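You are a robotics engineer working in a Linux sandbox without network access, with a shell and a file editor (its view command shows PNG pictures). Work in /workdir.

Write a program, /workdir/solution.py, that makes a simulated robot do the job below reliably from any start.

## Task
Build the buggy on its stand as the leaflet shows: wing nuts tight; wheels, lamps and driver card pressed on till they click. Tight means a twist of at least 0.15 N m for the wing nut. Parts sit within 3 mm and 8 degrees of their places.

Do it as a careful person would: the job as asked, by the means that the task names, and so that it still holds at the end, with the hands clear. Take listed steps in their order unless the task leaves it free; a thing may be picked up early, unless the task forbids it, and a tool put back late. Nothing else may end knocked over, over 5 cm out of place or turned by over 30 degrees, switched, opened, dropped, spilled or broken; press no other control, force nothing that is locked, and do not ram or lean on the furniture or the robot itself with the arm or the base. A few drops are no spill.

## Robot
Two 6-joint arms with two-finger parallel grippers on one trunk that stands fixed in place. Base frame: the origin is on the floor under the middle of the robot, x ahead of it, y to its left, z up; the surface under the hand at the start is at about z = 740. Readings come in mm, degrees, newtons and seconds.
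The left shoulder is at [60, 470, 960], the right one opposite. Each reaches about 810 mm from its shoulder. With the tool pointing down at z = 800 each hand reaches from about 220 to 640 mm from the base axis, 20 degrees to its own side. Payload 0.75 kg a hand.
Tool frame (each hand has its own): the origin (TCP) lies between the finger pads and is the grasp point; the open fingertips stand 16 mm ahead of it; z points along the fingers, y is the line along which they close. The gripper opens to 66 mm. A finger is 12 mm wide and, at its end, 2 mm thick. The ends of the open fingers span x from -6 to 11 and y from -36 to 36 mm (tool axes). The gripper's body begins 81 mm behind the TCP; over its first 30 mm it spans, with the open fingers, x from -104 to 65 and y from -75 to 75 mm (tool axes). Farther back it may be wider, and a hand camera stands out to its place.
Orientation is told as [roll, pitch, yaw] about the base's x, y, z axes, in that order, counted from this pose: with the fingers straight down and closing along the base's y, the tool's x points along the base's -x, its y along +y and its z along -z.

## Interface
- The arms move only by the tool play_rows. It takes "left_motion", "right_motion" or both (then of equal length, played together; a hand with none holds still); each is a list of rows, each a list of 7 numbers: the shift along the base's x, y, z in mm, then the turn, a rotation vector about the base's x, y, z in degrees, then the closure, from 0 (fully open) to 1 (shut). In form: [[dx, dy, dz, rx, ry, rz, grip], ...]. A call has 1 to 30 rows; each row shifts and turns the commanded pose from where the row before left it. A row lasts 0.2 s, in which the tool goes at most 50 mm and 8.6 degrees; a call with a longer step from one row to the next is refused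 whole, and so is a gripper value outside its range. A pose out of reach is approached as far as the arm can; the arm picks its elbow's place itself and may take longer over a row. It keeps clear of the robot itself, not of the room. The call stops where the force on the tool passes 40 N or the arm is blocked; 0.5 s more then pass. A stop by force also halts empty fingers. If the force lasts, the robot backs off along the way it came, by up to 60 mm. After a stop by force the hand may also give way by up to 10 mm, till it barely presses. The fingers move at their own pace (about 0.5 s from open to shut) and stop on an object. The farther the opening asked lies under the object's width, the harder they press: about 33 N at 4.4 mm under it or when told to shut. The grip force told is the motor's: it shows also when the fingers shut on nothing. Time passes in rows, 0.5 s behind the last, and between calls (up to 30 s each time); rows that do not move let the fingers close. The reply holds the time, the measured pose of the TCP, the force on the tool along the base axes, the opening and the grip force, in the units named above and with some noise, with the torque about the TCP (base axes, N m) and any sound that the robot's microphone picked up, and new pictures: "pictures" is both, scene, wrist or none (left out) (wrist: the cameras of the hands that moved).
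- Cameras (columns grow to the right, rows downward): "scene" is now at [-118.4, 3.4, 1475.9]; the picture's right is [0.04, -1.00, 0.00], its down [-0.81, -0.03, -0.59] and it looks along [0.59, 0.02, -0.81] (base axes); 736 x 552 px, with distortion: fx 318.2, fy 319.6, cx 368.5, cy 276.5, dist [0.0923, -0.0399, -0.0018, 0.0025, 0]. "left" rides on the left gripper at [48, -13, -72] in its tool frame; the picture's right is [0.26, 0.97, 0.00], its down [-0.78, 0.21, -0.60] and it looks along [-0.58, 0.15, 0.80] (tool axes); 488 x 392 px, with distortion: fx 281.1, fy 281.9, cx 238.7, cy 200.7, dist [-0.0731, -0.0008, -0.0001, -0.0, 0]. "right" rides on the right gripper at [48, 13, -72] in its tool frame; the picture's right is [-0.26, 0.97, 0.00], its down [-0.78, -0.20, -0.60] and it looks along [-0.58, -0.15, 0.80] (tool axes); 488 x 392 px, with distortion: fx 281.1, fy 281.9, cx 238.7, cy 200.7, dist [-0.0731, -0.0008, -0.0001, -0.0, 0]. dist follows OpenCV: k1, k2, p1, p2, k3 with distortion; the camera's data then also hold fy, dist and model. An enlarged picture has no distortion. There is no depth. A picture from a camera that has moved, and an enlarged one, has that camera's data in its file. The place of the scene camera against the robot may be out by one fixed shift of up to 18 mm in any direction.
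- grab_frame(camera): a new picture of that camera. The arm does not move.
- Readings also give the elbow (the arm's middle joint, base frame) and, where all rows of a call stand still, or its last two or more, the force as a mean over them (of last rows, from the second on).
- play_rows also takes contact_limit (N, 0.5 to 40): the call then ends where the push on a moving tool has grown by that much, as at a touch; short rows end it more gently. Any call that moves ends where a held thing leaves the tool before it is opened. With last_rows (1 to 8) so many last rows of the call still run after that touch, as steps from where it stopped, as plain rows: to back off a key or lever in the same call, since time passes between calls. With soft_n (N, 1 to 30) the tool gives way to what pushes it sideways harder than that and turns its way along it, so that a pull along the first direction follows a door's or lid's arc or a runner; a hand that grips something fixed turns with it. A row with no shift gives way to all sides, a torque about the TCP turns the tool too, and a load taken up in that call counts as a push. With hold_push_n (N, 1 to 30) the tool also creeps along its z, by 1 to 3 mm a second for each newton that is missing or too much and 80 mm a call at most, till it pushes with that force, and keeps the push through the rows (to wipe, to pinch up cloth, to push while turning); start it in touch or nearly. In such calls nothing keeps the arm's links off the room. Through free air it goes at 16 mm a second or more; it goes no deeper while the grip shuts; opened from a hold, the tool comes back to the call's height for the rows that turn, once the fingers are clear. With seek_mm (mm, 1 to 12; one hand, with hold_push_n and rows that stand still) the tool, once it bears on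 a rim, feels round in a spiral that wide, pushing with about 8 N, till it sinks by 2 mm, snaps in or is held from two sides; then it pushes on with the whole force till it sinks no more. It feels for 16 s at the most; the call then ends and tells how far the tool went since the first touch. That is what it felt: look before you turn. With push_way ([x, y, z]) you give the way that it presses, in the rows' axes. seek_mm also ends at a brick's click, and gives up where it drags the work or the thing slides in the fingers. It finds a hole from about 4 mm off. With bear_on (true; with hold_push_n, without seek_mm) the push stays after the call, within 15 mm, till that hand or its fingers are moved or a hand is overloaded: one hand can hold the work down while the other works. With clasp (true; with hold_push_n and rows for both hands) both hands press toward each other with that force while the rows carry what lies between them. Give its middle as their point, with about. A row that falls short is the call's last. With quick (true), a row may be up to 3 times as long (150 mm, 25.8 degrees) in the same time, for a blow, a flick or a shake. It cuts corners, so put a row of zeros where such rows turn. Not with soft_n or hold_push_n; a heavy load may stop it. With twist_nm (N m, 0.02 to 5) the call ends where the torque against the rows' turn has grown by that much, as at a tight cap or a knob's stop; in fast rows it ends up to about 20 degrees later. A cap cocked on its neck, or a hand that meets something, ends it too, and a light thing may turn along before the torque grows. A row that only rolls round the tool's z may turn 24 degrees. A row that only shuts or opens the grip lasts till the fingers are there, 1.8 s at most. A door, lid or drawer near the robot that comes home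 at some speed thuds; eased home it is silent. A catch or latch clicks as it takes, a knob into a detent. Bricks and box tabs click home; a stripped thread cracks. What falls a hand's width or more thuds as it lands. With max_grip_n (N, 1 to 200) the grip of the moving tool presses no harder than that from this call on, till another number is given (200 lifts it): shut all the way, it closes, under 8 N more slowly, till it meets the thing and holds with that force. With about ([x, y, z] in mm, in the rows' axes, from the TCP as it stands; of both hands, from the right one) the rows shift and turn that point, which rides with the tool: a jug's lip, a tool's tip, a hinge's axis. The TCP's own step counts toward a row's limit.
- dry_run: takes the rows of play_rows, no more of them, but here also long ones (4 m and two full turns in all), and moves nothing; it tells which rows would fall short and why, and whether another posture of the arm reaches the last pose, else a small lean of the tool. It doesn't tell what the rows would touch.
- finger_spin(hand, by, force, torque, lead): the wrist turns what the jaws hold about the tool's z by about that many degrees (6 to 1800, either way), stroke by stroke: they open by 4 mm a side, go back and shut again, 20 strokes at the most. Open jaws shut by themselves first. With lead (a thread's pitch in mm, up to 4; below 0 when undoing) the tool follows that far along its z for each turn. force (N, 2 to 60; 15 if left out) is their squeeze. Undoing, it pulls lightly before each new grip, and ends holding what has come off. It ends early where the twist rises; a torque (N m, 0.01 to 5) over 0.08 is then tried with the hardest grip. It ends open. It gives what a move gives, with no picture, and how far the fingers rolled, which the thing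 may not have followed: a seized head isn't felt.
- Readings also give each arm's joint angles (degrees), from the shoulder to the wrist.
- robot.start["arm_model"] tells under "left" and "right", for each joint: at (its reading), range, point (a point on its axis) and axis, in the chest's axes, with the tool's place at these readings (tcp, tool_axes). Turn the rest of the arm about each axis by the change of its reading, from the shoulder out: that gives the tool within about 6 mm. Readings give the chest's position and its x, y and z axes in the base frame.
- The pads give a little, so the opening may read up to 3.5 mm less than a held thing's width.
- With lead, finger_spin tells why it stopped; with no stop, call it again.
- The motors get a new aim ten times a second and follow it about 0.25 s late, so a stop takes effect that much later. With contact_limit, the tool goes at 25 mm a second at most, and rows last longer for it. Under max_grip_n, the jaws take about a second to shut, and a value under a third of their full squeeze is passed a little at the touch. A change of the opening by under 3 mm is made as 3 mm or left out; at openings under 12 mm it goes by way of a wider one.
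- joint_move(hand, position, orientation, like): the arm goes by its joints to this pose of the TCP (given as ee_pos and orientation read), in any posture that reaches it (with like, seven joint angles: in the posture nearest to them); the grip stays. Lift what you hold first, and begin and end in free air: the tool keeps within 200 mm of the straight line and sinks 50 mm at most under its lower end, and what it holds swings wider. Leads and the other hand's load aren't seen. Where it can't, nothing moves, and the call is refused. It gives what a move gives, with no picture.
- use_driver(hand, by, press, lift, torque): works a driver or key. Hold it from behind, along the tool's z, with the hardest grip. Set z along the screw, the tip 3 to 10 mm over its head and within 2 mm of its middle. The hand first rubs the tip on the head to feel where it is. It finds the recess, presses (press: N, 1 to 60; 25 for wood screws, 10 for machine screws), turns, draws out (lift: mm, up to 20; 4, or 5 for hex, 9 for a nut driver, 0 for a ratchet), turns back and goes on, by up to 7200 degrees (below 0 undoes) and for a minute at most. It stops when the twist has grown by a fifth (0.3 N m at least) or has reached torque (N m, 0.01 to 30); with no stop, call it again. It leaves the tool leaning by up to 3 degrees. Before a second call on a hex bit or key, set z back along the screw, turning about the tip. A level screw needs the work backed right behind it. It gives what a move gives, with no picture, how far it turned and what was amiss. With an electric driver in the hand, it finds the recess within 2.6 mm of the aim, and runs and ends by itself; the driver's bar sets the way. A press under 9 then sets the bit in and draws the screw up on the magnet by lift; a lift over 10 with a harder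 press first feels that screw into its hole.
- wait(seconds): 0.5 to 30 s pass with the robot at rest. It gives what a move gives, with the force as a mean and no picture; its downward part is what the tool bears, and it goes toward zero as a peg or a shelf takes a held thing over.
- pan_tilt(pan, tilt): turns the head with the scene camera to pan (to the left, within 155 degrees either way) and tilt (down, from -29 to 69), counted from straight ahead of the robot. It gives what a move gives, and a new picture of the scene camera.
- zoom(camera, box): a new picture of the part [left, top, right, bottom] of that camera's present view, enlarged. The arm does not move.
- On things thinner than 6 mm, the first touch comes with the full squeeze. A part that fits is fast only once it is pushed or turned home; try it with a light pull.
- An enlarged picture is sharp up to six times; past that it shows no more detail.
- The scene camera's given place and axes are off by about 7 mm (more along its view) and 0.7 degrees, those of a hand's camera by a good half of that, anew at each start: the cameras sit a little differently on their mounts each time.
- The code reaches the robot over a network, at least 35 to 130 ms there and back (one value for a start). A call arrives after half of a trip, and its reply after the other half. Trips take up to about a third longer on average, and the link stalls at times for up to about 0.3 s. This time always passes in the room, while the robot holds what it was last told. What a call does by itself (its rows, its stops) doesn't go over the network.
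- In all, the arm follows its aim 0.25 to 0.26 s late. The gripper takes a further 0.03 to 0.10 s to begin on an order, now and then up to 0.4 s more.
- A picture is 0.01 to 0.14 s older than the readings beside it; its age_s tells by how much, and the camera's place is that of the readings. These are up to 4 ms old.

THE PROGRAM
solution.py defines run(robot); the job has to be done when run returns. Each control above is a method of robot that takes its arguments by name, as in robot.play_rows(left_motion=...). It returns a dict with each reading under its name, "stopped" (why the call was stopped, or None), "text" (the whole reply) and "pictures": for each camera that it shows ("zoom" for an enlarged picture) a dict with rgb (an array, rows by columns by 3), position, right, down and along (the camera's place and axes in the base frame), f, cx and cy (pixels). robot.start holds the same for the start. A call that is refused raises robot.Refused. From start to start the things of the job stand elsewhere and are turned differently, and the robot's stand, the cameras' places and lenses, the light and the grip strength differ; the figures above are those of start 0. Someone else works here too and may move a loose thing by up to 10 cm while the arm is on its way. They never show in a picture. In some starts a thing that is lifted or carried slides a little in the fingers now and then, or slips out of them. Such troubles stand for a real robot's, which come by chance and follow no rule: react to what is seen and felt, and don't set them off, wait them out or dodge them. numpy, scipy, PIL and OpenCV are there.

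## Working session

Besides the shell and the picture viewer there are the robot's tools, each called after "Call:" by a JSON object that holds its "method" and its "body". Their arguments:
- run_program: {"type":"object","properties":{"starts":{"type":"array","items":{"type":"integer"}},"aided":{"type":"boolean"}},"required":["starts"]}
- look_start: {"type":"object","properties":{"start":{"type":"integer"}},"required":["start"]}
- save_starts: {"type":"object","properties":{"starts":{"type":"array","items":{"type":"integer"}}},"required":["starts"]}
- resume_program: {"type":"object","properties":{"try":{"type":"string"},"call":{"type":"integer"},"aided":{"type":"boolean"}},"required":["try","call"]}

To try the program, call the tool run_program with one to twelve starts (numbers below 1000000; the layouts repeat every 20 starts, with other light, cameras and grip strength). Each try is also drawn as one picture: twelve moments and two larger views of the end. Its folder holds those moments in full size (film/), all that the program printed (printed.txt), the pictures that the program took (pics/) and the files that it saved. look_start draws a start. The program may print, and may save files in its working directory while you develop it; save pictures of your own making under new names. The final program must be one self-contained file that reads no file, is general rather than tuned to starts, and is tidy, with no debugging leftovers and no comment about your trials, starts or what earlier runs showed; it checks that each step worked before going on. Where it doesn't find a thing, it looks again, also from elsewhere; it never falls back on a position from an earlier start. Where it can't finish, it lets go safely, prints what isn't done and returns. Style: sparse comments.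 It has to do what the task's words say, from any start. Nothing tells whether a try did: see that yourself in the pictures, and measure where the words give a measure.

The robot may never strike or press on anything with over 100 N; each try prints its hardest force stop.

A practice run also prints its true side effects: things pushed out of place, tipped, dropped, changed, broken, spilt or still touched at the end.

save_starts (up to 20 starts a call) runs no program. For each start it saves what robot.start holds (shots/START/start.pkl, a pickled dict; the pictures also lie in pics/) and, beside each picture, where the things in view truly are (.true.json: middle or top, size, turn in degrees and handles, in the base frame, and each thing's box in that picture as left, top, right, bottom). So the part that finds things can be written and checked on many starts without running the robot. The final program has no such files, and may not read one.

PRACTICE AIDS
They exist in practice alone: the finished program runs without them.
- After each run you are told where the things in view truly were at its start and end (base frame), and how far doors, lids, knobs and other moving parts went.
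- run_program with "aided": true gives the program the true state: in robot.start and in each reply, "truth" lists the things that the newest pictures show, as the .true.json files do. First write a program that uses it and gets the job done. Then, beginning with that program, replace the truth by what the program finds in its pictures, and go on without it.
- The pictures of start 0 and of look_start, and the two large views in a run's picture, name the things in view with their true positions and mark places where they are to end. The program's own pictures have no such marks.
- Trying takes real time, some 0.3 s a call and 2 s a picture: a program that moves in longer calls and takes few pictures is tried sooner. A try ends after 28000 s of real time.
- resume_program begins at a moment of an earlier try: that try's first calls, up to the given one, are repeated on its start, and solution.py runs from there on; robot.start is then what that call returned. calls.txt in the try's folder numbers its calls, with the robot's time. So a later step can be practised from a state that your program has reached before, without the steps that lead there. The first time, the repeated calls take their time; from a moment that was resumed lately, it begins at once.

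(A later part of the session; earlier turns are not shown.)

Call:
{"method": "run_program", "body": {"starts": [0,1,3,6,8,12]}}

```text
start 0: the program ran to its end; ended at 24 s after 22 calls; force stops 0; side effects: none; picture: runs/014_start0/film.png
truly, at the start (base frame, mm): yellow drive motor middle [405.0, 282.0, 760.0], turned 0.0 degrees; yellow drive motor middle [534.0, 282.0, 760.0], turned -180.0 degrees; yellow drive motor middle [406.0, -182.0, 760.0], turned 0.0 degrees; yellow drive motor middle [535.0, -182.0, 760.0], turned -180.0 degrees; teal clamp bar middle [457.0, 390.0, 760.0], turned -90.0 degrees; teal clamp bar middle [509.0, 390.0, 760.0], turned -90.0 degrees; grey bumper middle [562.0, 460.0, 755.0], turned -123.0 degrees; block battery middle [489.0, -230.0, 773.0], turned 120.0 degrees; flag mast middle [580.0, -303.0, 801.0], turned -90.0 degrees; red wheel middle [363.0, 184.0, 775.0], turned 0.0 degrees; red wheel middle [453.0, 184.0, 775.0], turned -180.0 degrees; red wheel middle [364.0, -84.0, 775.0], turned 0.0 degrees; red wheel middle [454.0, -84.0, 775.0], turned -180.0 degrees; wing nut middle [355.0, 415.0, 755.0], turned 162.0 degrees; amber lamp middle [254.0, -290.0, 747.0], turned 82.0 degrees; wing nut middle [409.0, 351.0, 755.0], turned -34.0 degrees
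truly, at the end (base frame, mm): yellow drive motor middle [405.0, 282.0, 760.0], turned 0.0 degrees; yellow drive motor middle [534.0, 282.0, 760.0], turned -180.0 degrees; yellow drive motor middle [406.0, -182.0, 760.0], turned 0.0 degrees; yellow drive motor middle [535.0, -182.0, 760.0], turned -180.0 degrees; teal clamp bar middle [457.0, 390.0, 760.0], turned -90.0 degrees; teal clamp bar middle [509.0, 390.0, 760.0], turned -90.0 degrees; grey bumper middle [562.0, 460.0, 755.0], turned -123.0 degrees; block battery middle [489.0, -230.0, 773.0], turned 120.0 degrees; flag mast middle [580.0, -303.0, 801.0], turned -90.0 degrees; red wheel middle [363.0, 184.0, 775.0], turned 0.0 degrees; red wheel middle [453.0, 184.0, 775.0], turned -180.0 degrees; red wheel middle [364.0, -84.0, 775.0], turned 0.0 degrees; red wheel middle [454.0, -84.0, 775.0], turned -180.0 degrees; wing nut middle [355.0, 415.0, 755.0], turned 162.0 degrees; amber lamp middle [254.0, -290.0, 747.0], turned 82.0 degrees; wing nut middle [409.0, 351.0, 755.0], turned -34.0 degrees

start 1: the program ran to its end; ended at 23 s after 22 calls; force stops 0; side effects: none; picture: runs/014_start1/film.png
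truly, at the start (base frame, mm): yellow drive motor middle [405.0, 282.0, 760.0], turned 0.0 degrees; yellow drive motor middle [535.0, 282.0, 760.0], turned 180.0 degrees; yellow drive motor middle [405.0, -182.0, 760.0], turned 0.0 degrees; yellow drive motor middle [535.0, -182.0, 760.0], turned -180.0 degrees; teal clamp bar middle [457.0, 390.0, 760.0], turned -90.0 degrees; teal clamp bar middle [509.0, 390.0, 760.0], turned -90.0 degrees; grey bumper middle [587.0, 430.0, 755.0], turned 60.0 degrees; block battery middle [523.0, -239.0, 773.0], turned -138.0 degrees; flag mast middle [580.0, -303.0, 801.0], turned -90.0 degrees; red wheel middle [363.0, 184.0, 775.0], turned 0.0 degrees; red wheel middle [453.0, 184.0, 775.0], turned -180.0 degrees; red wheel middle [363.0, -84.0, 775.0], turned 0.0 degrees; red wheel middle [453.0, -84.0, 775.0], turned 180.0 degrees; wing nut middle [418.0, 363.0, 755.0], turned 101.0 degrees; amber lamp middle [296.0, -242.0, 756.0], turned 127.0 degrees; wing nut middle [476.0, 305.0, 755.0], turned 109.0 degrees
truly, at the end (base frame, mm): yellow drive motor middle [405.0, 282.0, 760.0], turned 0.0 degrees; yellow drive motor middle [535.0, 282.0, 760.0], turned 180.0 degrees; yellow drive motor middle [405.0, -182.0, 760.0], turned 0.0 degrees; yellow drive motor middle [535.0, -182.0, 760.0], turned -180.0 degrees; teal clamp bar middle [457.0, 390.0, 760.0], turned -90.0 degrees; teal clamp bar middle [509.0, 390.0, 760.0], turned -90.0 degrees; grey bumper middle [587.0, 430.0, 755.0], turned 60.0 degrees; block battery middle [523.0, -239.0, 773.0], turned -138.0 degrees; flag mast middle [580.0, -303.0, 801.0], turned -90.0 degrees; red wheel middle [363.0, 184.0, 775.0], turned 0.0 degrees; red wheel middle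 [453.0, 184.0, 775.0], turned -180.0 degrees; red wheel middle [363.0, -84.0, 775.0], turned 0.0 degrees; red wheel middle [453.0, -84.0, 775.0], turned 180.0 degrees; wing nut middle [418.0, 363.0, 755.0], turned 101.0 degrees; amber lamp middle [296.0, -242.0, 756.0], turned 127.0 degrees; wing nut middle [476.0, 305.0, 755.0], turned 109.0 degrees

start 3: the program ran to its end; ended at 24 s after 22 calls; force stops 0; side effects: none; picture: runs/014_start3/film.png
truly, at the start (base frame, mm): yellow drive motor middle [455.0, 282.0, 760.0], turned 0.0 degrees; yellow drive motor middle [584.0, 282.0, 760.0], turned -180.0 degrees; yellow drive motor middle [456.0, -182.0, 760.0], turned 0.0 degrees; yellow drive motor middle [585.0, -182.0, 760.0], turned -180.0 degrees; teal clamp bar middle [507.0, 390.0, 760.0], turned -90.0 degrees; teal clamp bar middle [559.0, 390.0, 760.0], turned -90.0 degrees; grey bumper middle [656.0, 418.0, 755.0], turned 81.0 degrees; block battery middle [491.0, -287.0, 773.0], turned -82.0 degrees; flag mast middle [630.0, -303.0, 801.0], turned -90.0 degrees; red wheel middle [413.0, 184.0, 775.0], turned 0.0 degrees; red wheel middle [503.0, 184.0, 775.0], turned -180.0 degrees; red wheel middle [414.0, -84.0, 775.0], turned 0.0 degrees; red wheel middle [504.0, -84.0, 775.0], turned -180.0 degrees; wing nut middle [410.0, 413.0, 755.0], turned 119.0 degrees; amber lamp middle [347.0, 25.0, 756.0], turned -158.0 degrees; wing nut middle [464.0, 388.0, 755.0], turned 1.0 degrees
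truly, at the end (base frame, mm): yellow drive motor middle [455.0, 282.0, 760.0], turned 0.0 degrees; yellow drive motor middle [584.0, 282.0, 760.0], turned -180.0 degrees; yellow drive motor middle [456.0, -182.0, 760.0], turned 0.0 degrees; yellow drive motor middle [585.0, -182.0, 760.0], turned -180.0 degrees; teal clamp bar middle [507.0, 390.0, 760.0], turned -90.0 degrees; teal clamp bar middle [559.0, 390.0, 760.0], turned -90.0 degrees; grey bumper middle [656.0, 418.0, 755.0], turned 81.0 degrees; block battery middle [491.0, -287.0, 773.0], turned -82.0 degrees; flag mast middle [630.0, -303.0, 801.0], turned -90.0 degrees; red wheel middle [413.0, 184.0, 775.0], turned 0.0 degrees; red wheel middle [503.0, 184.0, 775.0], turned -180.0 degrees; red wheel middle [414.0, -84.0, 775.0], turned 0.0 degrees; red wheel middle [504.0, -84.0, 775.0], turned -180.0 degrees; wing nut middle [410.0, 413.0, 755.0], turned 119.0 degrees; amber lamp middle [347.0, 25.0, 756.0], turned -158.0 degrees; wing nut middle [464.0, 388.0, 755.0], turned 1.0 degrees

start 6: the program ran to its end; ended at 24 s after 22 calls; force stops 0; side effects: none; picture: runs/014_start6/film.png
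truly, at the start (base frame, mm): yellow drive motor middle [505.0, 332.0, 760.0], turned 0.0 degrees; yellow drive motor middle [635.0, 332.0, 760.0], turned 180.0 degrees; yellow drive motor middle [505.0, -132.0, 760.0], turned 0.0 degrees; yellow drive motor middle [635.0, -132.0, 760.0], turned -180.0 degrees; teal clamp bar middle [557.0, 440.0, 760.0], turned -90.0 degrees; teal clamp bar middle [609.0, 440.0, 760.0], turned -90.0 degrees; grey bumper middle [740.0, 434.0, 754.0], turned 46.0 degrees; block battery middle [553.0, -174.0, 773.0], turned 176.0 degrees; flag mast middle [680.0, -253.0, 801.0], turned -90.0 degrees; red wheel middle [463.0, 234.0, 775.0], turned 0.0 degrees; red wheel middle [553.0, 234.0, 775.0], turned -180.0 degrees; red wheel middle [463.0, -34.0, 775.0], turned 0.0 degrees; red wheel middle [553.0, -34.0, 775.0], turned 180.0 degrees; wing nut middle [459.0, 396.0, 755.0], turned 161.0 degrees; amber lamp middle [401.0, -196.0, 756.0], turned -180.0 degrees; wing nut middle [524.0, 373.0, 755.0], turned -9.0 degrees
truly, at the end (base frame, mm): yellow drive motor middle [505.0, 332.0, 760.0], turned 0.0 degrees; yellow drive motor middle [635.0, 332.0, 760.0], turned 180.0 degrees; yellow drive motor middle [505.0, -132.0, 760.0], turned 0.0 degrees; yellow drive motor middle [635.0, -132.0, 760.0], turned -180.0 degrees; teal clamp bar middle [557.0, 440.0, 760.0], turned -90.0 degrees; teal clamp bar middle [609.0, 440.0, 760.0], turned -90.0 degrees; grey bumper middle [740.0, 434.0, 754.0], turned 46.0 degrees; block battery middle [553.0, -174.0, 773.0], turned 176.0 degrees; flag mast middle [680.0, -253.0, 801.0], turned -90.0 degrees; red wheel middle [463.0, 234.0, 775.0], turned 0.0 degrees; red wheel middle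 [553.0, 234.0, 775.0], turned -180.0 degrees; red wheel middle [463.0, -34.0, 775.0], turned 0.0 degrees; red wheel middle [553.0, -34.0, 775.0], turned 180.0 degrees; wing nut middle [459.0, 396.0, 755.0], turned 161.0 degrees; amber lamp middle [401.0, -196.0, 756.0], turned -180.0 degrees; wing nut middle [524.0, 373.0, 755.0], turned -9.0 degrees

start 8: the program ran to its end; ended at 22 s after 22 calls; force stops 0; side effects: none; picture: runs/014_start8/film.png
truly, at the start (base frame, mm): yellow drive motor middle [455.0, 232.0, 760.0], turned 0.0 degrees; yellow drive motor middle [585.0, 232.0, 760.0], turned 180.0 degrees; yellow drive motor middle [455.0, -232.0, 760.0], turned 0.0 degrees; yellow drive motor middle [585.0, -232.0, 760.0], turned -180.0 degrees; teal clamp bar middle [507.0, 340.0, 760.0], turned -90.0 degrees; teal clamp bar middle [559.0, 340.0, 760.0], turned -90.0 degrees; grey bumper middle [359.0, 269.0, 755.0], turned -12.0 degrees; block battery middle [532.0, -303.0, 773.0], turned 60.0 degrees; flag mast middle [630.0, -353.0, 801.0], turned -90.0 degrees; red wheel middle [413.0, 134.0, 775.0], turned 0.0 degrees; red wheel middle [503.0, 134.0, 775.0], turned -180.0 degrees; red wheel middle [413.0, -134.0, 775.0], turned 0.0 degrees; red wheel middle [503.0, -134.0, 775.0], turned 180.0 degrees; wing nut middle [466.0, 367.0, 755.0], turned -76.0 degrees; amber lamp middle [386.0, -271.0, 756.0], turned -52.0 degrees; wing nut middle [426.0, 334.0, 755.0], turned 175.0 degrees
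truly, at the end (base frame, mm): yellow drive motor middle [455.0, 232.0, 760.0], turned 0.0 degrees; yellow drive motor middle [585.0, 232.0, 760.0], turned 180.0 degrees; yellow drive motor middle [455.0, -232.0, 760.0], turned 0.0 degrees; yellow drive motor middle [585.0, -232.0, 760.0], turned -180.0 degrees; teal clamp bar middle [507.0, 340.0, 760.0], turned -90.0 degrees; teal clamp bar middle [559.0, 340.0, 760.0], turned -90.0 degrees; grey bumper middle [359.0, 269.0, 755.0], turned -12.0 degrees; block battery middle [532.0, -303.0, 773.0], turned 60.0 degrees; flag mast middle [630.0, -353.0, 801.0], turned -90.0 degrees; red wheel middle [413.0, 134.0, 775.0], turned 0.0 degrees; red wheel middle [503.0, 134.0, 775.0], turned -180.0 degrees; red wheel middle [413.0, -134.0, 775.0], turned 0.0 degrees; red wheel middle [503.0, -134.0, 775.0], turned 180.0 degrees; wing nut middle [466.0, 367.0, 755.0], turned -76.0 degrees; amber lamp middle [386.0, -271.0, 756.0], turned -52.0 degrees; wing nut middle [426.0, 334.0, 755.0], turned 175.0 degrees

start 12: the program ran to its end; ended at 24 s after 22 calls; force stops 0; side effects: none; picture: runs/014_start12/film.png
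truly, at the start (base frame, mm): yellow drive motor middle [355.0, 282.0, 760.0], turned 0.0 degrees; yellow drive motor middle [485.0, 282.0, 760.0], turned 180.0 degrees; yellow drive motor middle [355.0, -182.0, 760.0], turned 0.0 degrees; yellow drive motor middle [485.0, -182.0, 760.0], turned -180.0 degrees; teal clamp bar middle [407.0, 390.0, 760.0], turned -90.0 degrees; teal clamp bar middle [459.0, 390.0, 760.0], turned -90.0 degrees; grey bumper middle [479.0, 467.0, 755.0], turned 180.0 degrees; block battery middle [409.0, -246.0, 773.0], turned 46.0 degrees; flag mast middle [530.0, -303.0, 801.0], turned -90.0 degrees; red wheel middle [313.0, 184.0, 775.0], turned 0.0 degrees; red wheel middle [403.0, 184.0, 775.0], turned -180.0 degrees; red wheel middle [313.0, -84.0, 775.0], turned 0.0 degrees; red wheel middle [403.0, -84.0, 775.0], turned 180.0 degrees; wing nut middle [371.0, 399.0, 755.0], turned -50.0 degrees; amber lamp middle [373.0, -368.0, 756.0], turned -81.0 degrees; wing nut middle [307.0, 403.0, 755.0], turned -132.0 degrees
truly, at the end (base frame, mm): yellow drive motor middle [355.0, 282.0, 760.0], turned 0.0 degrees; yellow drive motor middle [485.0, 282.0, 760.0], turned 180.0 degrees; yellow drive motor middle [355.0, -182.0, 760.0], turned 0.0 degrees; yellow drive motor middle [485.0, -182.0, 760.0], turned -180.0 degrees; teal clamp bar middle [407.0, 390.0, 760.0], turned -90.0 degrees; teal clamp bar middle [459.0, 390.0, 760.0], turned -90.0 degrees; grey bumper middle [479.0, 467.0, 755.0], turned 180.0 degrees; block battery middle [409.0, -246.0, 773.0], turned 46.0 degrees; flag mast middle [530.0, -303.0, 801.0], turned -90.0 degrees; red wheel middle [313.0, 184.0, 775.0], turned 0.0 degrees; red wheel middle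 [403.0, 184.0, 775.0], turned -180.0 degrees; red wheel middle [313.0, -84.0, 775.0], turned 0.0 degrees; red wheel middle [403.0, -84.0, 775.0], turned 180.0 degrees; wing nut middle [371.0, 399.0, 755.0], turned -50.0 degrees; amber lamp middle [373.0, -368.0, 756.0], turned -81.0 degrees; wing nut middle [307.0, 403.0, 755.0], turned -132.0 degrees
```

```bash
cd /workdir; cat tmp/times.txt
```

```text
/workdir/runs/014_start8 138.3 [3.  6.3 3.4 2.  4.8 5.7]
/workdir/runs/014_start3 136.6 [3.3 7.1 3.6 2.4 4.9 7.2]
/workdir/runs/014_start1 137.2 [3.9 7.  3.6 2.2 4.8 6.6]
/workdir/runs/014_start6 140.8 [4.1 7.9 3.6 2.7 3.6 7.2]
/workdir/runs/014_start12 165.0 [3.  6.9 3.6 2.4 3.7 6.8]
/workdir/runs/014_start0 166.7 [3.7 7.  3.7 2.3 4.4 6.4]
```

```bash
cd /workdir; ls; ls src tmp runs; wc -l src/*.py *.py
```

```text
__pycache__
dev0.py
dev1.py
dev2.py
est.py
kin.py
lib.py
pics
plot.py
pmodel.py
runs
shots
solution.py
src
start0
t1.py
t10.py
t11.py
t12.py
t13.py
t14.py
t2.py
t3.py
t4.py
t5.py
t6.py
t7.py
t8.py
t9.py
tmp
tools_m.py
runs:
002_start1
003_start0
004_start0
004_start1
004_start2
004_start3
004_start4
004_start5
004_start6
004_start7
004_start8
004_start9
005_start10
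005_start11
005_start12
005_start13
005_start14
005_start15
005_start16
005_start17
005_start18
005_start19
006_start0
007_start2
008_start2
009_start2
010_start2
011_start2
012_start2
013_start2
014_start0
014_start1
014_start12
014_start3
014_start6
014_start8

src:
10_math.py
20_solids.py
30_vision.py

tmp:
a.png
b.png
c.png
cams.pkl
d.png
fing.pkl
fing2.pkl
fit1.pkl
ov0.png
ov1.png
times.txt
   74 src/10_math.py
  105 src/20_solids.py
  197 src/30_vision.py
   39 dev0.py
   26 dev1.py
   14 dev2.py
   13 est.py
   37 kin.py
   27 lib.py
   14 plot.py
  104 pmodel.py
   15 solution.py
   12 t1.py
    7 t10.py
   18 t11.py
   28 t12.py
   28 t13.py
   23 t14.py
   17 t2.py
   11 t3.py
   28 t4.py
   74 t5.py
   12 t6.py
   25 t7.py
   29 t8.py
   42 t9.py
   15 tools_m.py
 1034 total
```

```bash
cd /workdir; cat src/10_math.py src/20_solids.py src/30_vision.py
```

```text
import math

import cv2
import numpy as np
from scipy.spatial.transform import Rotation

X, Y, Z = np.eye(3)
RAD = math.pi / 180
DOWN = np.diag([-1.0, 1.0, -1.0])


def vec(*a):
    return np.array(a, float)


def norm(v):
    return float(np.linalg.norm(v))


def unit(v):
    return v / max(norm(v), 1e-12)


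def rot(v):
    return cv2.Rodrigues(np.asarray(v, float) * RAD)[0]


def rotvec(R):
    return Rotation.from_matrix(R).as_rotvec(degrees=True)


def angle(a, b):
    return math.degrees(math.acos(min(1.0, max(-1.0, float(unit(a) @ unit(b))))))


def pose(p=(0, 0, 0), R=None):
    T = np.eye(4)
    T[:3, 3] = p
    if R is not None:
        T[:3, :3] = R
    return T


def inv(T):
    return pose(-T[:3, :3].T @ T[:3, 3], T[:3, :3].T)


def apply(T, P):
    return np.asarray(P, float) @ T[:3, :3].T + T[:3, 3]


def shifted(T, d):
    return pose(T[:3, 3] + d, T[:3, :3])


def motion(d, about):
    """Rigid motion by shift d[:3] and turn d[3:] about a point."""
    R = rot(d[3:])
    return pose(about + d[:3] - R @ about, R)


def between(A, B, about=None):
    """The shift and turn that take pose A to pose B."""
    about = A[:3, 3] if about is None else about
    M = B @ inv(A)
    return np.r_[apply(M, about) - about, rotvec(M[:3, :3])]


def spread(shift, turn, R=np.eye(3)):
    """Square root of a pose covariance, from deviations along the axes of R."""
    L = np.zeros((6, 6))
    L[:3, :3] = R * (np.ones(3) * shift)
    L[3:, 3:] = R * (np.ones(3) * turn)
    return L
# ---------------------------------------------------------------- solids

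class Solid:
    """A convex solid lofted through rings of points."""

    def __init__(self, rings, colour, curved=False, trust=1.0):
        V = np.array(rings, float)
        K, N = V.shape[:2]
        self.points, self.colour, self.trust = V.reshape(-1, 3), vec(*colour), trust
        self.centre = (self.points.min(0) + self.points.max(0)) / 2
        self.radius = np.linalg.norm(self.points - self.centre, axis=1).max()
        W = np.roll(V, -1, 1)
        n = np.cross(W[1:] - V[:-1], V[1:] - W[:-1]).reshape(-1, 3)
        on = np.r_[V[:-1].reshape(-1, 3), V[0, :1], V[-1, :1]]
        n = np.r_[n, [np.cross(V[k], W[k]).sum(0) for k in (0, -1)]]
        n /= np.linalg.norm(n, axis=1)[:, None]
        n *= np.sign(((on - self.points.mean(0)) * n).sum(1))[:, None]
        self.n, self.d = n, (n * on).sum(1)
        side = np.arange((K - 1) * N).reshape(K - 1, N)
        caps = np.full((1, N), (K - 1) * N)
        self.a = np.r_[V.reshape(-1, 3), V[:-1].reshape(-1, 3)]
        self.b = np.r_[W.reshape(-1, 3), V[1:].reshape(-1, 3)]
        self.n1 = n[np.r_[np.r_[caps, side].ravel(), side.ravel()]]
        self.n2 = n[np.r_[np.r_[side, caps + 1].ravel(), np.roll(side, 1, 1).ravel()]]
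        self.smooth = np.full(len(self.a), curved)
        self.smooth[:N] = self.smooth[(K - 1) * N:K * N] = False


AXES = {'x': [2, 0, 1], 'y': [0, 2, 1], 'z': [0, 1, 2]}


def prism(outline, lo, hi, colour, axis='z', **kw):
    return Solid([np.c_[outline, np.full(len(outline), h)][:, AXES[axis]] for h in (lo, hi)], colour, **kw)


def box(x0, x1, y0, y1, z0, z1, colour, **kw):
    return prism([(x0, y0), (x1, y0), (x1, y1), (x0, y1)], z0, z1, colour, **kw)


def lathe(at, profile, colour, axis='z', sides=20, **kw):
    t = np.arange(sides) * 2 * math.pi / sides
    grow = 2 / (1 + math.cos(math.pi / sides))
    rings = [np.c_[at[0] + grow * r * np.cos(t), at[1] + grow * r * np.sin(t), np.full(sides, h)] for r, h in profile]
    return Solid([ring[:, AXES[axis]] for ring in rings], colour, curved=True, **kw)


def rod(at, r, lo, hi, colour, axis='z', **kw):
    return lathe(at, [(r, lo), (r, hi)], colour, axis, **kw)


class Shape:
    """Convex solids, and lines drawn on level ground, in one frame."""

    def __init__(self, solids, lines=()):
        self.solids = solids
        self.centres = np.array([s.centre for s in solids])
        self.radii = np.array([s.radius for s in solids])
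        self.points = np.concatenate([s.points for s in solids])
        self.centre = (self.points.min(0) + self.points.max(0)) / 2
        self.radius = np.linalg.norm(self.points - self.centre, axis=1).max()
        cols = [np.concatenate([getattr(s, k) for s in solids]) for k in ('a', 'b', 'n1', 'n2', 'smooth')]
        cols.append(np.concatenate([np.full(len(s.a), s.trust) for s in solids]))
        cols.append(np.zeros(len(cols[0]), bool))
        if len(lines):
            L, m = np.array(lines, float), len(lines)
            up = np.tile(Z, (m, 1))
            more = [L[:, 0], L[:, 1], up, up, np.zeros(m, bool), np.ones(m), np.ones(m, bool)]
            cols = [np.concatenate(c) for c in zip(cols, more)]
        a, b = cols[:2]
        cuts = np.ceil(np.linalg.norm(b - a, axis=1) / 16 + 1e-9).astype(int) * (cols[5] > 0)
        i = np.repeat(np.arange(len(a)), cuts)
        k = np.arange(len(i)) - np.repeat(np.cumsum(cuts) - cuts, cuts)
        step = (b - a)[i] / cuts[i, None]
        self.source, self.span = i, np.c_[k, k + 1] / cuts[i, None]
        self.a, self.b = a[i] + step * k[:, None], a[i] + step * (k[:, None] + 1)
        self.n1, self.n2, self.smooth, self.trust, self.line = [c[i] for c in cols[2:]]


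def cast(things, origin, rays):
    """Distance, shaded colour and index of the first thing that each unit ray meets."""
    dist = np.full(len(rays), np.inf)
    colour = np.full((len(rays), 3), 128.0)
    who = np.full(len(rays), -1)
    for k, (shape, T) in enumerate(things):
        R = T[:3, :3]
        o, D = (origin - T[:3, 3]) @ R, rays @ R
        c = shape.centre - o
        near = np.nonzero(c @ c - np.maximum(D @ c, 0) ** 2 < shape.radius ** 2)[0]
        if not len(near):
            continue
        C = shape.centres - o
        close = (C * C).sum(1) - np.maximum(D[near] @ C.T, 0) ** 2 < shape.radii ** 2
        for j in np.nonzero(close.any(0))[0]:
            s, i = shape.solids[j], near[close[:, j]]
            slope = D[i] @ s.n.T
            slope[slope == 0] = 1e-12
            t = (s.d - s.n @ o) / slope
            entry = np.where(slope < 0, t, -np.inf)
            face = entry.argmax(1)
            t_in = entry[np.arange(len(i)), face]
            hit = (t_in < np.where(slope > 0, t, np.inf).min(1)) & (t_in > 0) & (t_in < dist[i])
            i = i[hit]
            dist[i], who[i] = t_in[hit], k
            colour[i] = s.colour * (0.66 + 0.34 * np.maximum(s.n[face[hit]] @ R[2], 0))[:, None]
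    return dist, colour, who
# ---------------------------------------------------------------- vision

# Brightness counts for less than hue, so that shadows make weak edges.
TONE = np.array([[0.29, 0.29, 0.29], [0.71, 0.0, -0.71], [-0.41, 0.82, -0.41]])
BLACK = 14.0


def camera_pose(pic):
    u, _, vt = np.linalg.svd(np.array([pic['right'], pic['down'], pic['along']], float).T)
    return pose(pic['position'], u @ vt)


class View:
    """A picture without distortion, and the pose T of its camera."""

    def __init__(self, pic, T=None):
        rgb = np.ascontiguousarray(pic['rgb'])
        self.h, self.w = rgb.shape[:2]
        self.f, self.c = float(pic['f']), vec(pic['cx'], pic['cy'])
        self.valid = np.ones((self.h, self.w), np.uint8)
        if pic.get('dist') is not None:
            K = np.array([[self.f, 0, self.c[0]], [0, pic.get('fy', self.f), self.c[1]], [0, 0, 1]])
            new = np.array([[self.f, 0, self.c[0]], [0, self.f, self.c[1]], [0, 0, 1]])
            maps = cv2.initUndistortRectifyMap(K, vec(*pic['dist']), None, new, (self.w, self.h), cv2.CV_32FC1)
            rgb = cv2.remap(rgb, *maps, cv2.INTER_CUBIC, borderMode=cv2.BORDER_REPLICATE)
            self.valid = cv2.remap(self.valid, *maps, cv2.INTER_NEAREST)
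        self.rgb = rgb
        self.smooth = cv2.GaussianBlur(rgb.astype(np.float32), (0, 0), 0.8)
        self.T = camera_pose(pic) if T is None else T

    def project(self, P):
        Q = (np.asarray(P, float) - self.T[:3, 3]) @ self.T[:3, :3]
        return Q[..., :2] * self.f / np.maximum(Q[..., 2:], 1e-3) + self.c, Q[..., 2]

    def rays(self, uv):
        D = np.c_[(np.atleast_2d(uv) - self.c) / self.f, np.ones(len(np.atleast_2d(uv)))]
        return D / np.linalg.norm(D, axis=1)[:, None] @ self.T[:3, :3].T

    def on_level(self, uv, z):
        D = self.rays(uv)
        return self.T[:3, 3] + D * ((z - self.T[2, 3]) / D[:, 2])[:, None]

    def inside(self, uv, margin=0):
        return ((uv >= margin) & (uv <= vec(self.w, self.h) - 1 - margin)).all(-1)

    def sample(self, uv):
        uv = np.asarray(uv, np.float32)
        return cv2.remap(self.smooth, uv[..., 0], uv[..., 1], cv2.INTER_LINEAR, borderMode=cv2.BORDER_REPLICATE)


class Edges:
    """Visible edge points of the movers in a view, and how well each fits at every sideways offset."""

    def __init__(self, view, movers, others, reach, count):
        self.view, self.n = view, 0
        eye = view.T[:3, 3]
        rows = []
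        for k, (s, T) in enumerate(movers):
            to = apply(inv(T), eye) - s.a
            f1, f2 = (to * s.n1).sum(1) > 0, (to * s.n2).sum(1) > 0
            i = np.nonzero(np.where(s.smooth, f1 != f2, f1 | f2))[0]
            rows.append(np.c_[apply(T, s.a[i]), apply(T, s.b[i]), s.trust[i], s.line[i], np.full(len(i), k), i])
        E = np.concatenate(rows)
        (ua, za), (ub, zb) = view.project(E[:, :3]), view.project(E[:, 3:6])
        keep = (za > 15) & (zb > 15) & (view.inside(ua) | view.inside(ub) | view.inside((ua + ub) / 2))
        E, along = E[keep], (ub - ua)[keep]
        length = np.linalg.norm(along, axis=1)
        share = length * np.where(E[:, 7], 0.5, 1.0)
        if share.sum() < 30:
            return
        ends = np.cumsum(share)
        gap = max(2.5, ends[-1] / (2 * count))
        at = np.arange(gap / 2, ends[-1], gap)
        i = np.searchsorted(ends, at)
        part = 1 - (ends[i] - at) / share[i]
        E, tangent = E[i], along[i] / length[i, None]
        P = E[:, :3] + (E[:, 3:6] - E[:, :3]) * part[:, None]
        uv, depth = view.project(P)
        normal = tangent[:, ::-1] * (1, -1)
        line = E[:, 7] > 0
        off = np.where(line, 3.0, 1.3)[:, None] * normal
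        dist, colour, who = cast(movers + others, eye, view.rays(np.r_[uv, uv - off, uv + off]))
        n = len(P)
        tone = np.log(colour + BLACK) @ TONE.T
        expect = tone[2 * n:] - tone[n:2 * n]
        strength = np.linalg.norm(expect, axis=1)
        own = (who[n:2 * n] == E[:, 8]) | (who[2 * n:] == E[:, 8])
        keep = view.inside(uv, 3) & own & (dist[:n] > np.linalg.norm(P - eye, axis=1) - 0.4)
        keep &= np.where(line, (strength < 0.05) & (depth < 2.2 * view.f), strength > 0.1)
        keep[keep] = view.valid[uv[keep, 1].astype(int), uv[keep, 0].astype(int)] > 0
        self.n = int(keep.sum())
        if not self.n:
            return
        self.P, self.uv, self.normal, self.line = P[keep], uv[keep], normal[keep], line[keep]
        self.owner, self.edge, self.part = E[keep, 8].astype(int), E[keep, 9].astype(int), part[keep]
        self.reach = reach
        self.weight = E[keep, 6] * np.where(self.line, 0.8, np.minimum(1, strength[keep] / 0.55) ** 2)
        self.rate(tangent[keep], expect[keep], strength[keep], depth[keep])

    def rate(self, tangent, expect, strength, depth):
        steps = np.arange(-self.reach - 4, self.reach + 5)
        grid = self.uv[:, None] + steps[:, None] * self.normal[:, None]
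        rgb = sum(self.view.sample(grid + t * tangent[:, None]) for t in (-1.5, 0, 1.5)) / 3 + BLACK
        way = expect / np.maximum(strength, 1e-6)[:, None]
        log = np.log(rgb)
        jump = (log[:, 6:-2] - log[:, 2:-6]) @ TONE.T
        good = np.einsum('nsc,nc->ns', jump, way)
        size = np.linalg.norm(jump, axis=2) + 1e-6
        score = np.minimum(1, np.maximum(good, 0) / np.clip(0.45 * strength, 0.1, 0.5)[:, None]) * (good / size) ** 2
        mix = (way @ TONE)[:, None] / (rgb[:, 6:-2] + rgb[:, 2:-6])
        d = rgb[:, 2:] - rgb[:, :-2]
        left, mid, right = [(d[:, 2 + j:d.shape[1] - 4 + j] * mix).sum(2) for j in range(3)]
        if self.line.any():
            grey = log[self.line] @ vec(0.45, 0.4, 0.15)
            m = grey.shape[1]
            wide = (self.view.f / depth[self.line] > 3)[:, None]
            rise = np.where(wide, grey[:, 4:-4] - np.maximum(grey[:, :-8], grey[:, 8:]),
                            grey[:, 4:-4] - np.maximum(grey[:, 2:-6], grey[:, 6:-2]))
            score[self.line] = np.clip((rise - 0.008) / 0.04, 0, 1)
            left[self.line], mid[self.line], right[self.line] = [grey[:, 3 + j:m - 5 + j] for j in range(3)]
        peak = (mid >= left) & (mid > right) & self.view.inside(grid[:, 4:-4], 1)
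        self.score = np.where(peak, score, 0).astype(np.float32)
        self.offset = steps[4:-4] + np.clip(0.5 * (right - left) / np.maximum(2 * mid - left - right, 1e-9), -0.5, 0.5)

    def slopes(self):
        """Sideways picture motion of each point, in pixels for a shift along the world's axes."""
        v = self.view
        Q = (self.P - v.T[:3, 3]) @ v.T[:3, :3]
        return np.c_[self.normal, -(self.normal * Q[:, :2]).sum(1) / Q[:, 2]] * (v.f / Q[:, 2:]) @ v.T[:3, :3].T

    def jacobian(self, about):
        g = self.slopes()
        return np.c_[g, np.cross(self.P - about, g) * RAD]


def search(score, weight, J, start, rng):
    """The best of many guesses z (in prior deviations) for edges that move by J (z - start)."""
    reach = score.shape[1] // 2
    rows = np.arange(len(J))[:, None] * (2 * reach + 3)
    scale = np.sqrt((J ** 2).sum(1) @ weight / weight.sum())
    best, size = np.zeros((1, 6)), np.eye(6)
    _, sv, vt = np.linalg.svd(J * np.sqrt(weight / weight.sum())[:, None], full_matrices=False)
    for blur, guesses in ((max(scale / 4, 1.5), 1500), (max(scale / 8, 1.2), 900), (max(scale / 16, 1.0), 900), (1.0, 600)):
        k = np.exp(-0.5 * (np.arange(-reach, reach + 1)[:, None] - np.arange(-reach, reach + 1)) ** 2 / blur ** 2)
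        soft = np.minimum(score @ k.astype(np.float32), 1)
        soft = np.pad((soft - soft.mean(1, keepdims=True)) * weight[:, None].astype(np.float32), ((0, 0), (1, 1))).ravel()
        for _ in range(2):
            z = np.r_[best, best[rng.integers(len(best), size=guesses)] + rng.normal(size=(guesses, 6)) @ size]
            at = np.clip(np.rint(J @ (z - start).T), -reach - 1, reach + 1).astype(int) + reach + 1
            value = soft[rows + at].sum(0) / weight.sum() - 0.004 * (z ** 2).sum(1)
            best = z[np.argsort(-value)[:12]]
            size = np.minimum(0.7, 0.8 * blur / np.maximum(sv, 1e-9))[:, None] * vt
    return best[0]


class Fit:
    def __init__(self, M, quality=0.0, points=0, cov=None):
        self.M, self.quality, self.points, self.cov = M, quality, points, cov


def track(views, movers, others, about, prior, count=500, wide=True):
    """The motion M of the movers that best lays their edges on the views; prior is a covariance root."""
    rng = np.random.default_rng(0)
    z, fit = np.zeros(6), Fit(np.eye(4), cov=prior @ prior.T)
    for stage in range(0 if wide else 1, 3):
        d = prior @ z
        M = motion(d, about)
        moved = [(s, M @ T) for s, T in movers]
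        reach = 6
        if stage == 0:
            eye = views[0].T[:3, 3]
            far = max(40.0, min(norm(apply(T, s.centre) - eye) for s, T in movers))
            arm = min(max(norm(apply(T, s.centre) - about) + s.radius for s, T in movers), far)
            sway = np.abs(prior[:3]).max() + np.abs(prior[3:]).max() * RAD * arm
            reach = int(np.clip(3 * sway * max(v.f for v in views) / far, 8, 90))
        found = [e for e in (Edges(v, moved, others, reach, count) for v in views) if e.n]
        if sum(e.n for e in found) < 12:
            return fit
        J = np.concatenate([e.jacobian(about + d[:3]) for e in found]) @ prior
        score, offset, weight = [np.concatenate([getattr(e, k) for e in found]) for k in ('score', 'offset', 'weight')]
        start = z.copy()
        if stage == 0:
            z = search(score, weight, J, start, rng)
        rows = np.arange(len(J))
        for width in ((3.0, 2.0, 1.5), (2.5, 1.5, 1.0, 1.0), (1.2, 0.9, 0.8))[stage]:
            miss = offset - (J @ (z - start))[:, None]
            pull = score * np.exp(-0.5 * (miss / width) ** 2)
            pick = pull.argmax(1)
            w = pull[rows, pick] * weight
            # Errors of neighbouring points are alike, so many points count as few.
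            w = w * min(1.0, 60 / max(w.sum(), 1e-6)) / 0.6 ** 2
            H = J.T @ (J * w[:, None]) + np.eye(6)
            z = z + np.linalg.solve(H, J.T @ (w * miss[rows, pick]) - z)
        met = (score * np.exp(-0.5 * (miss / 1.5) ** 2)).max(1)
        fit = Fit(motion(prior @ z, about), float(met @ weight / weight.sum()), float(weight.sum()),
                  prior @ np.linalg.inv(H) @ prior.T)
    return fit
```

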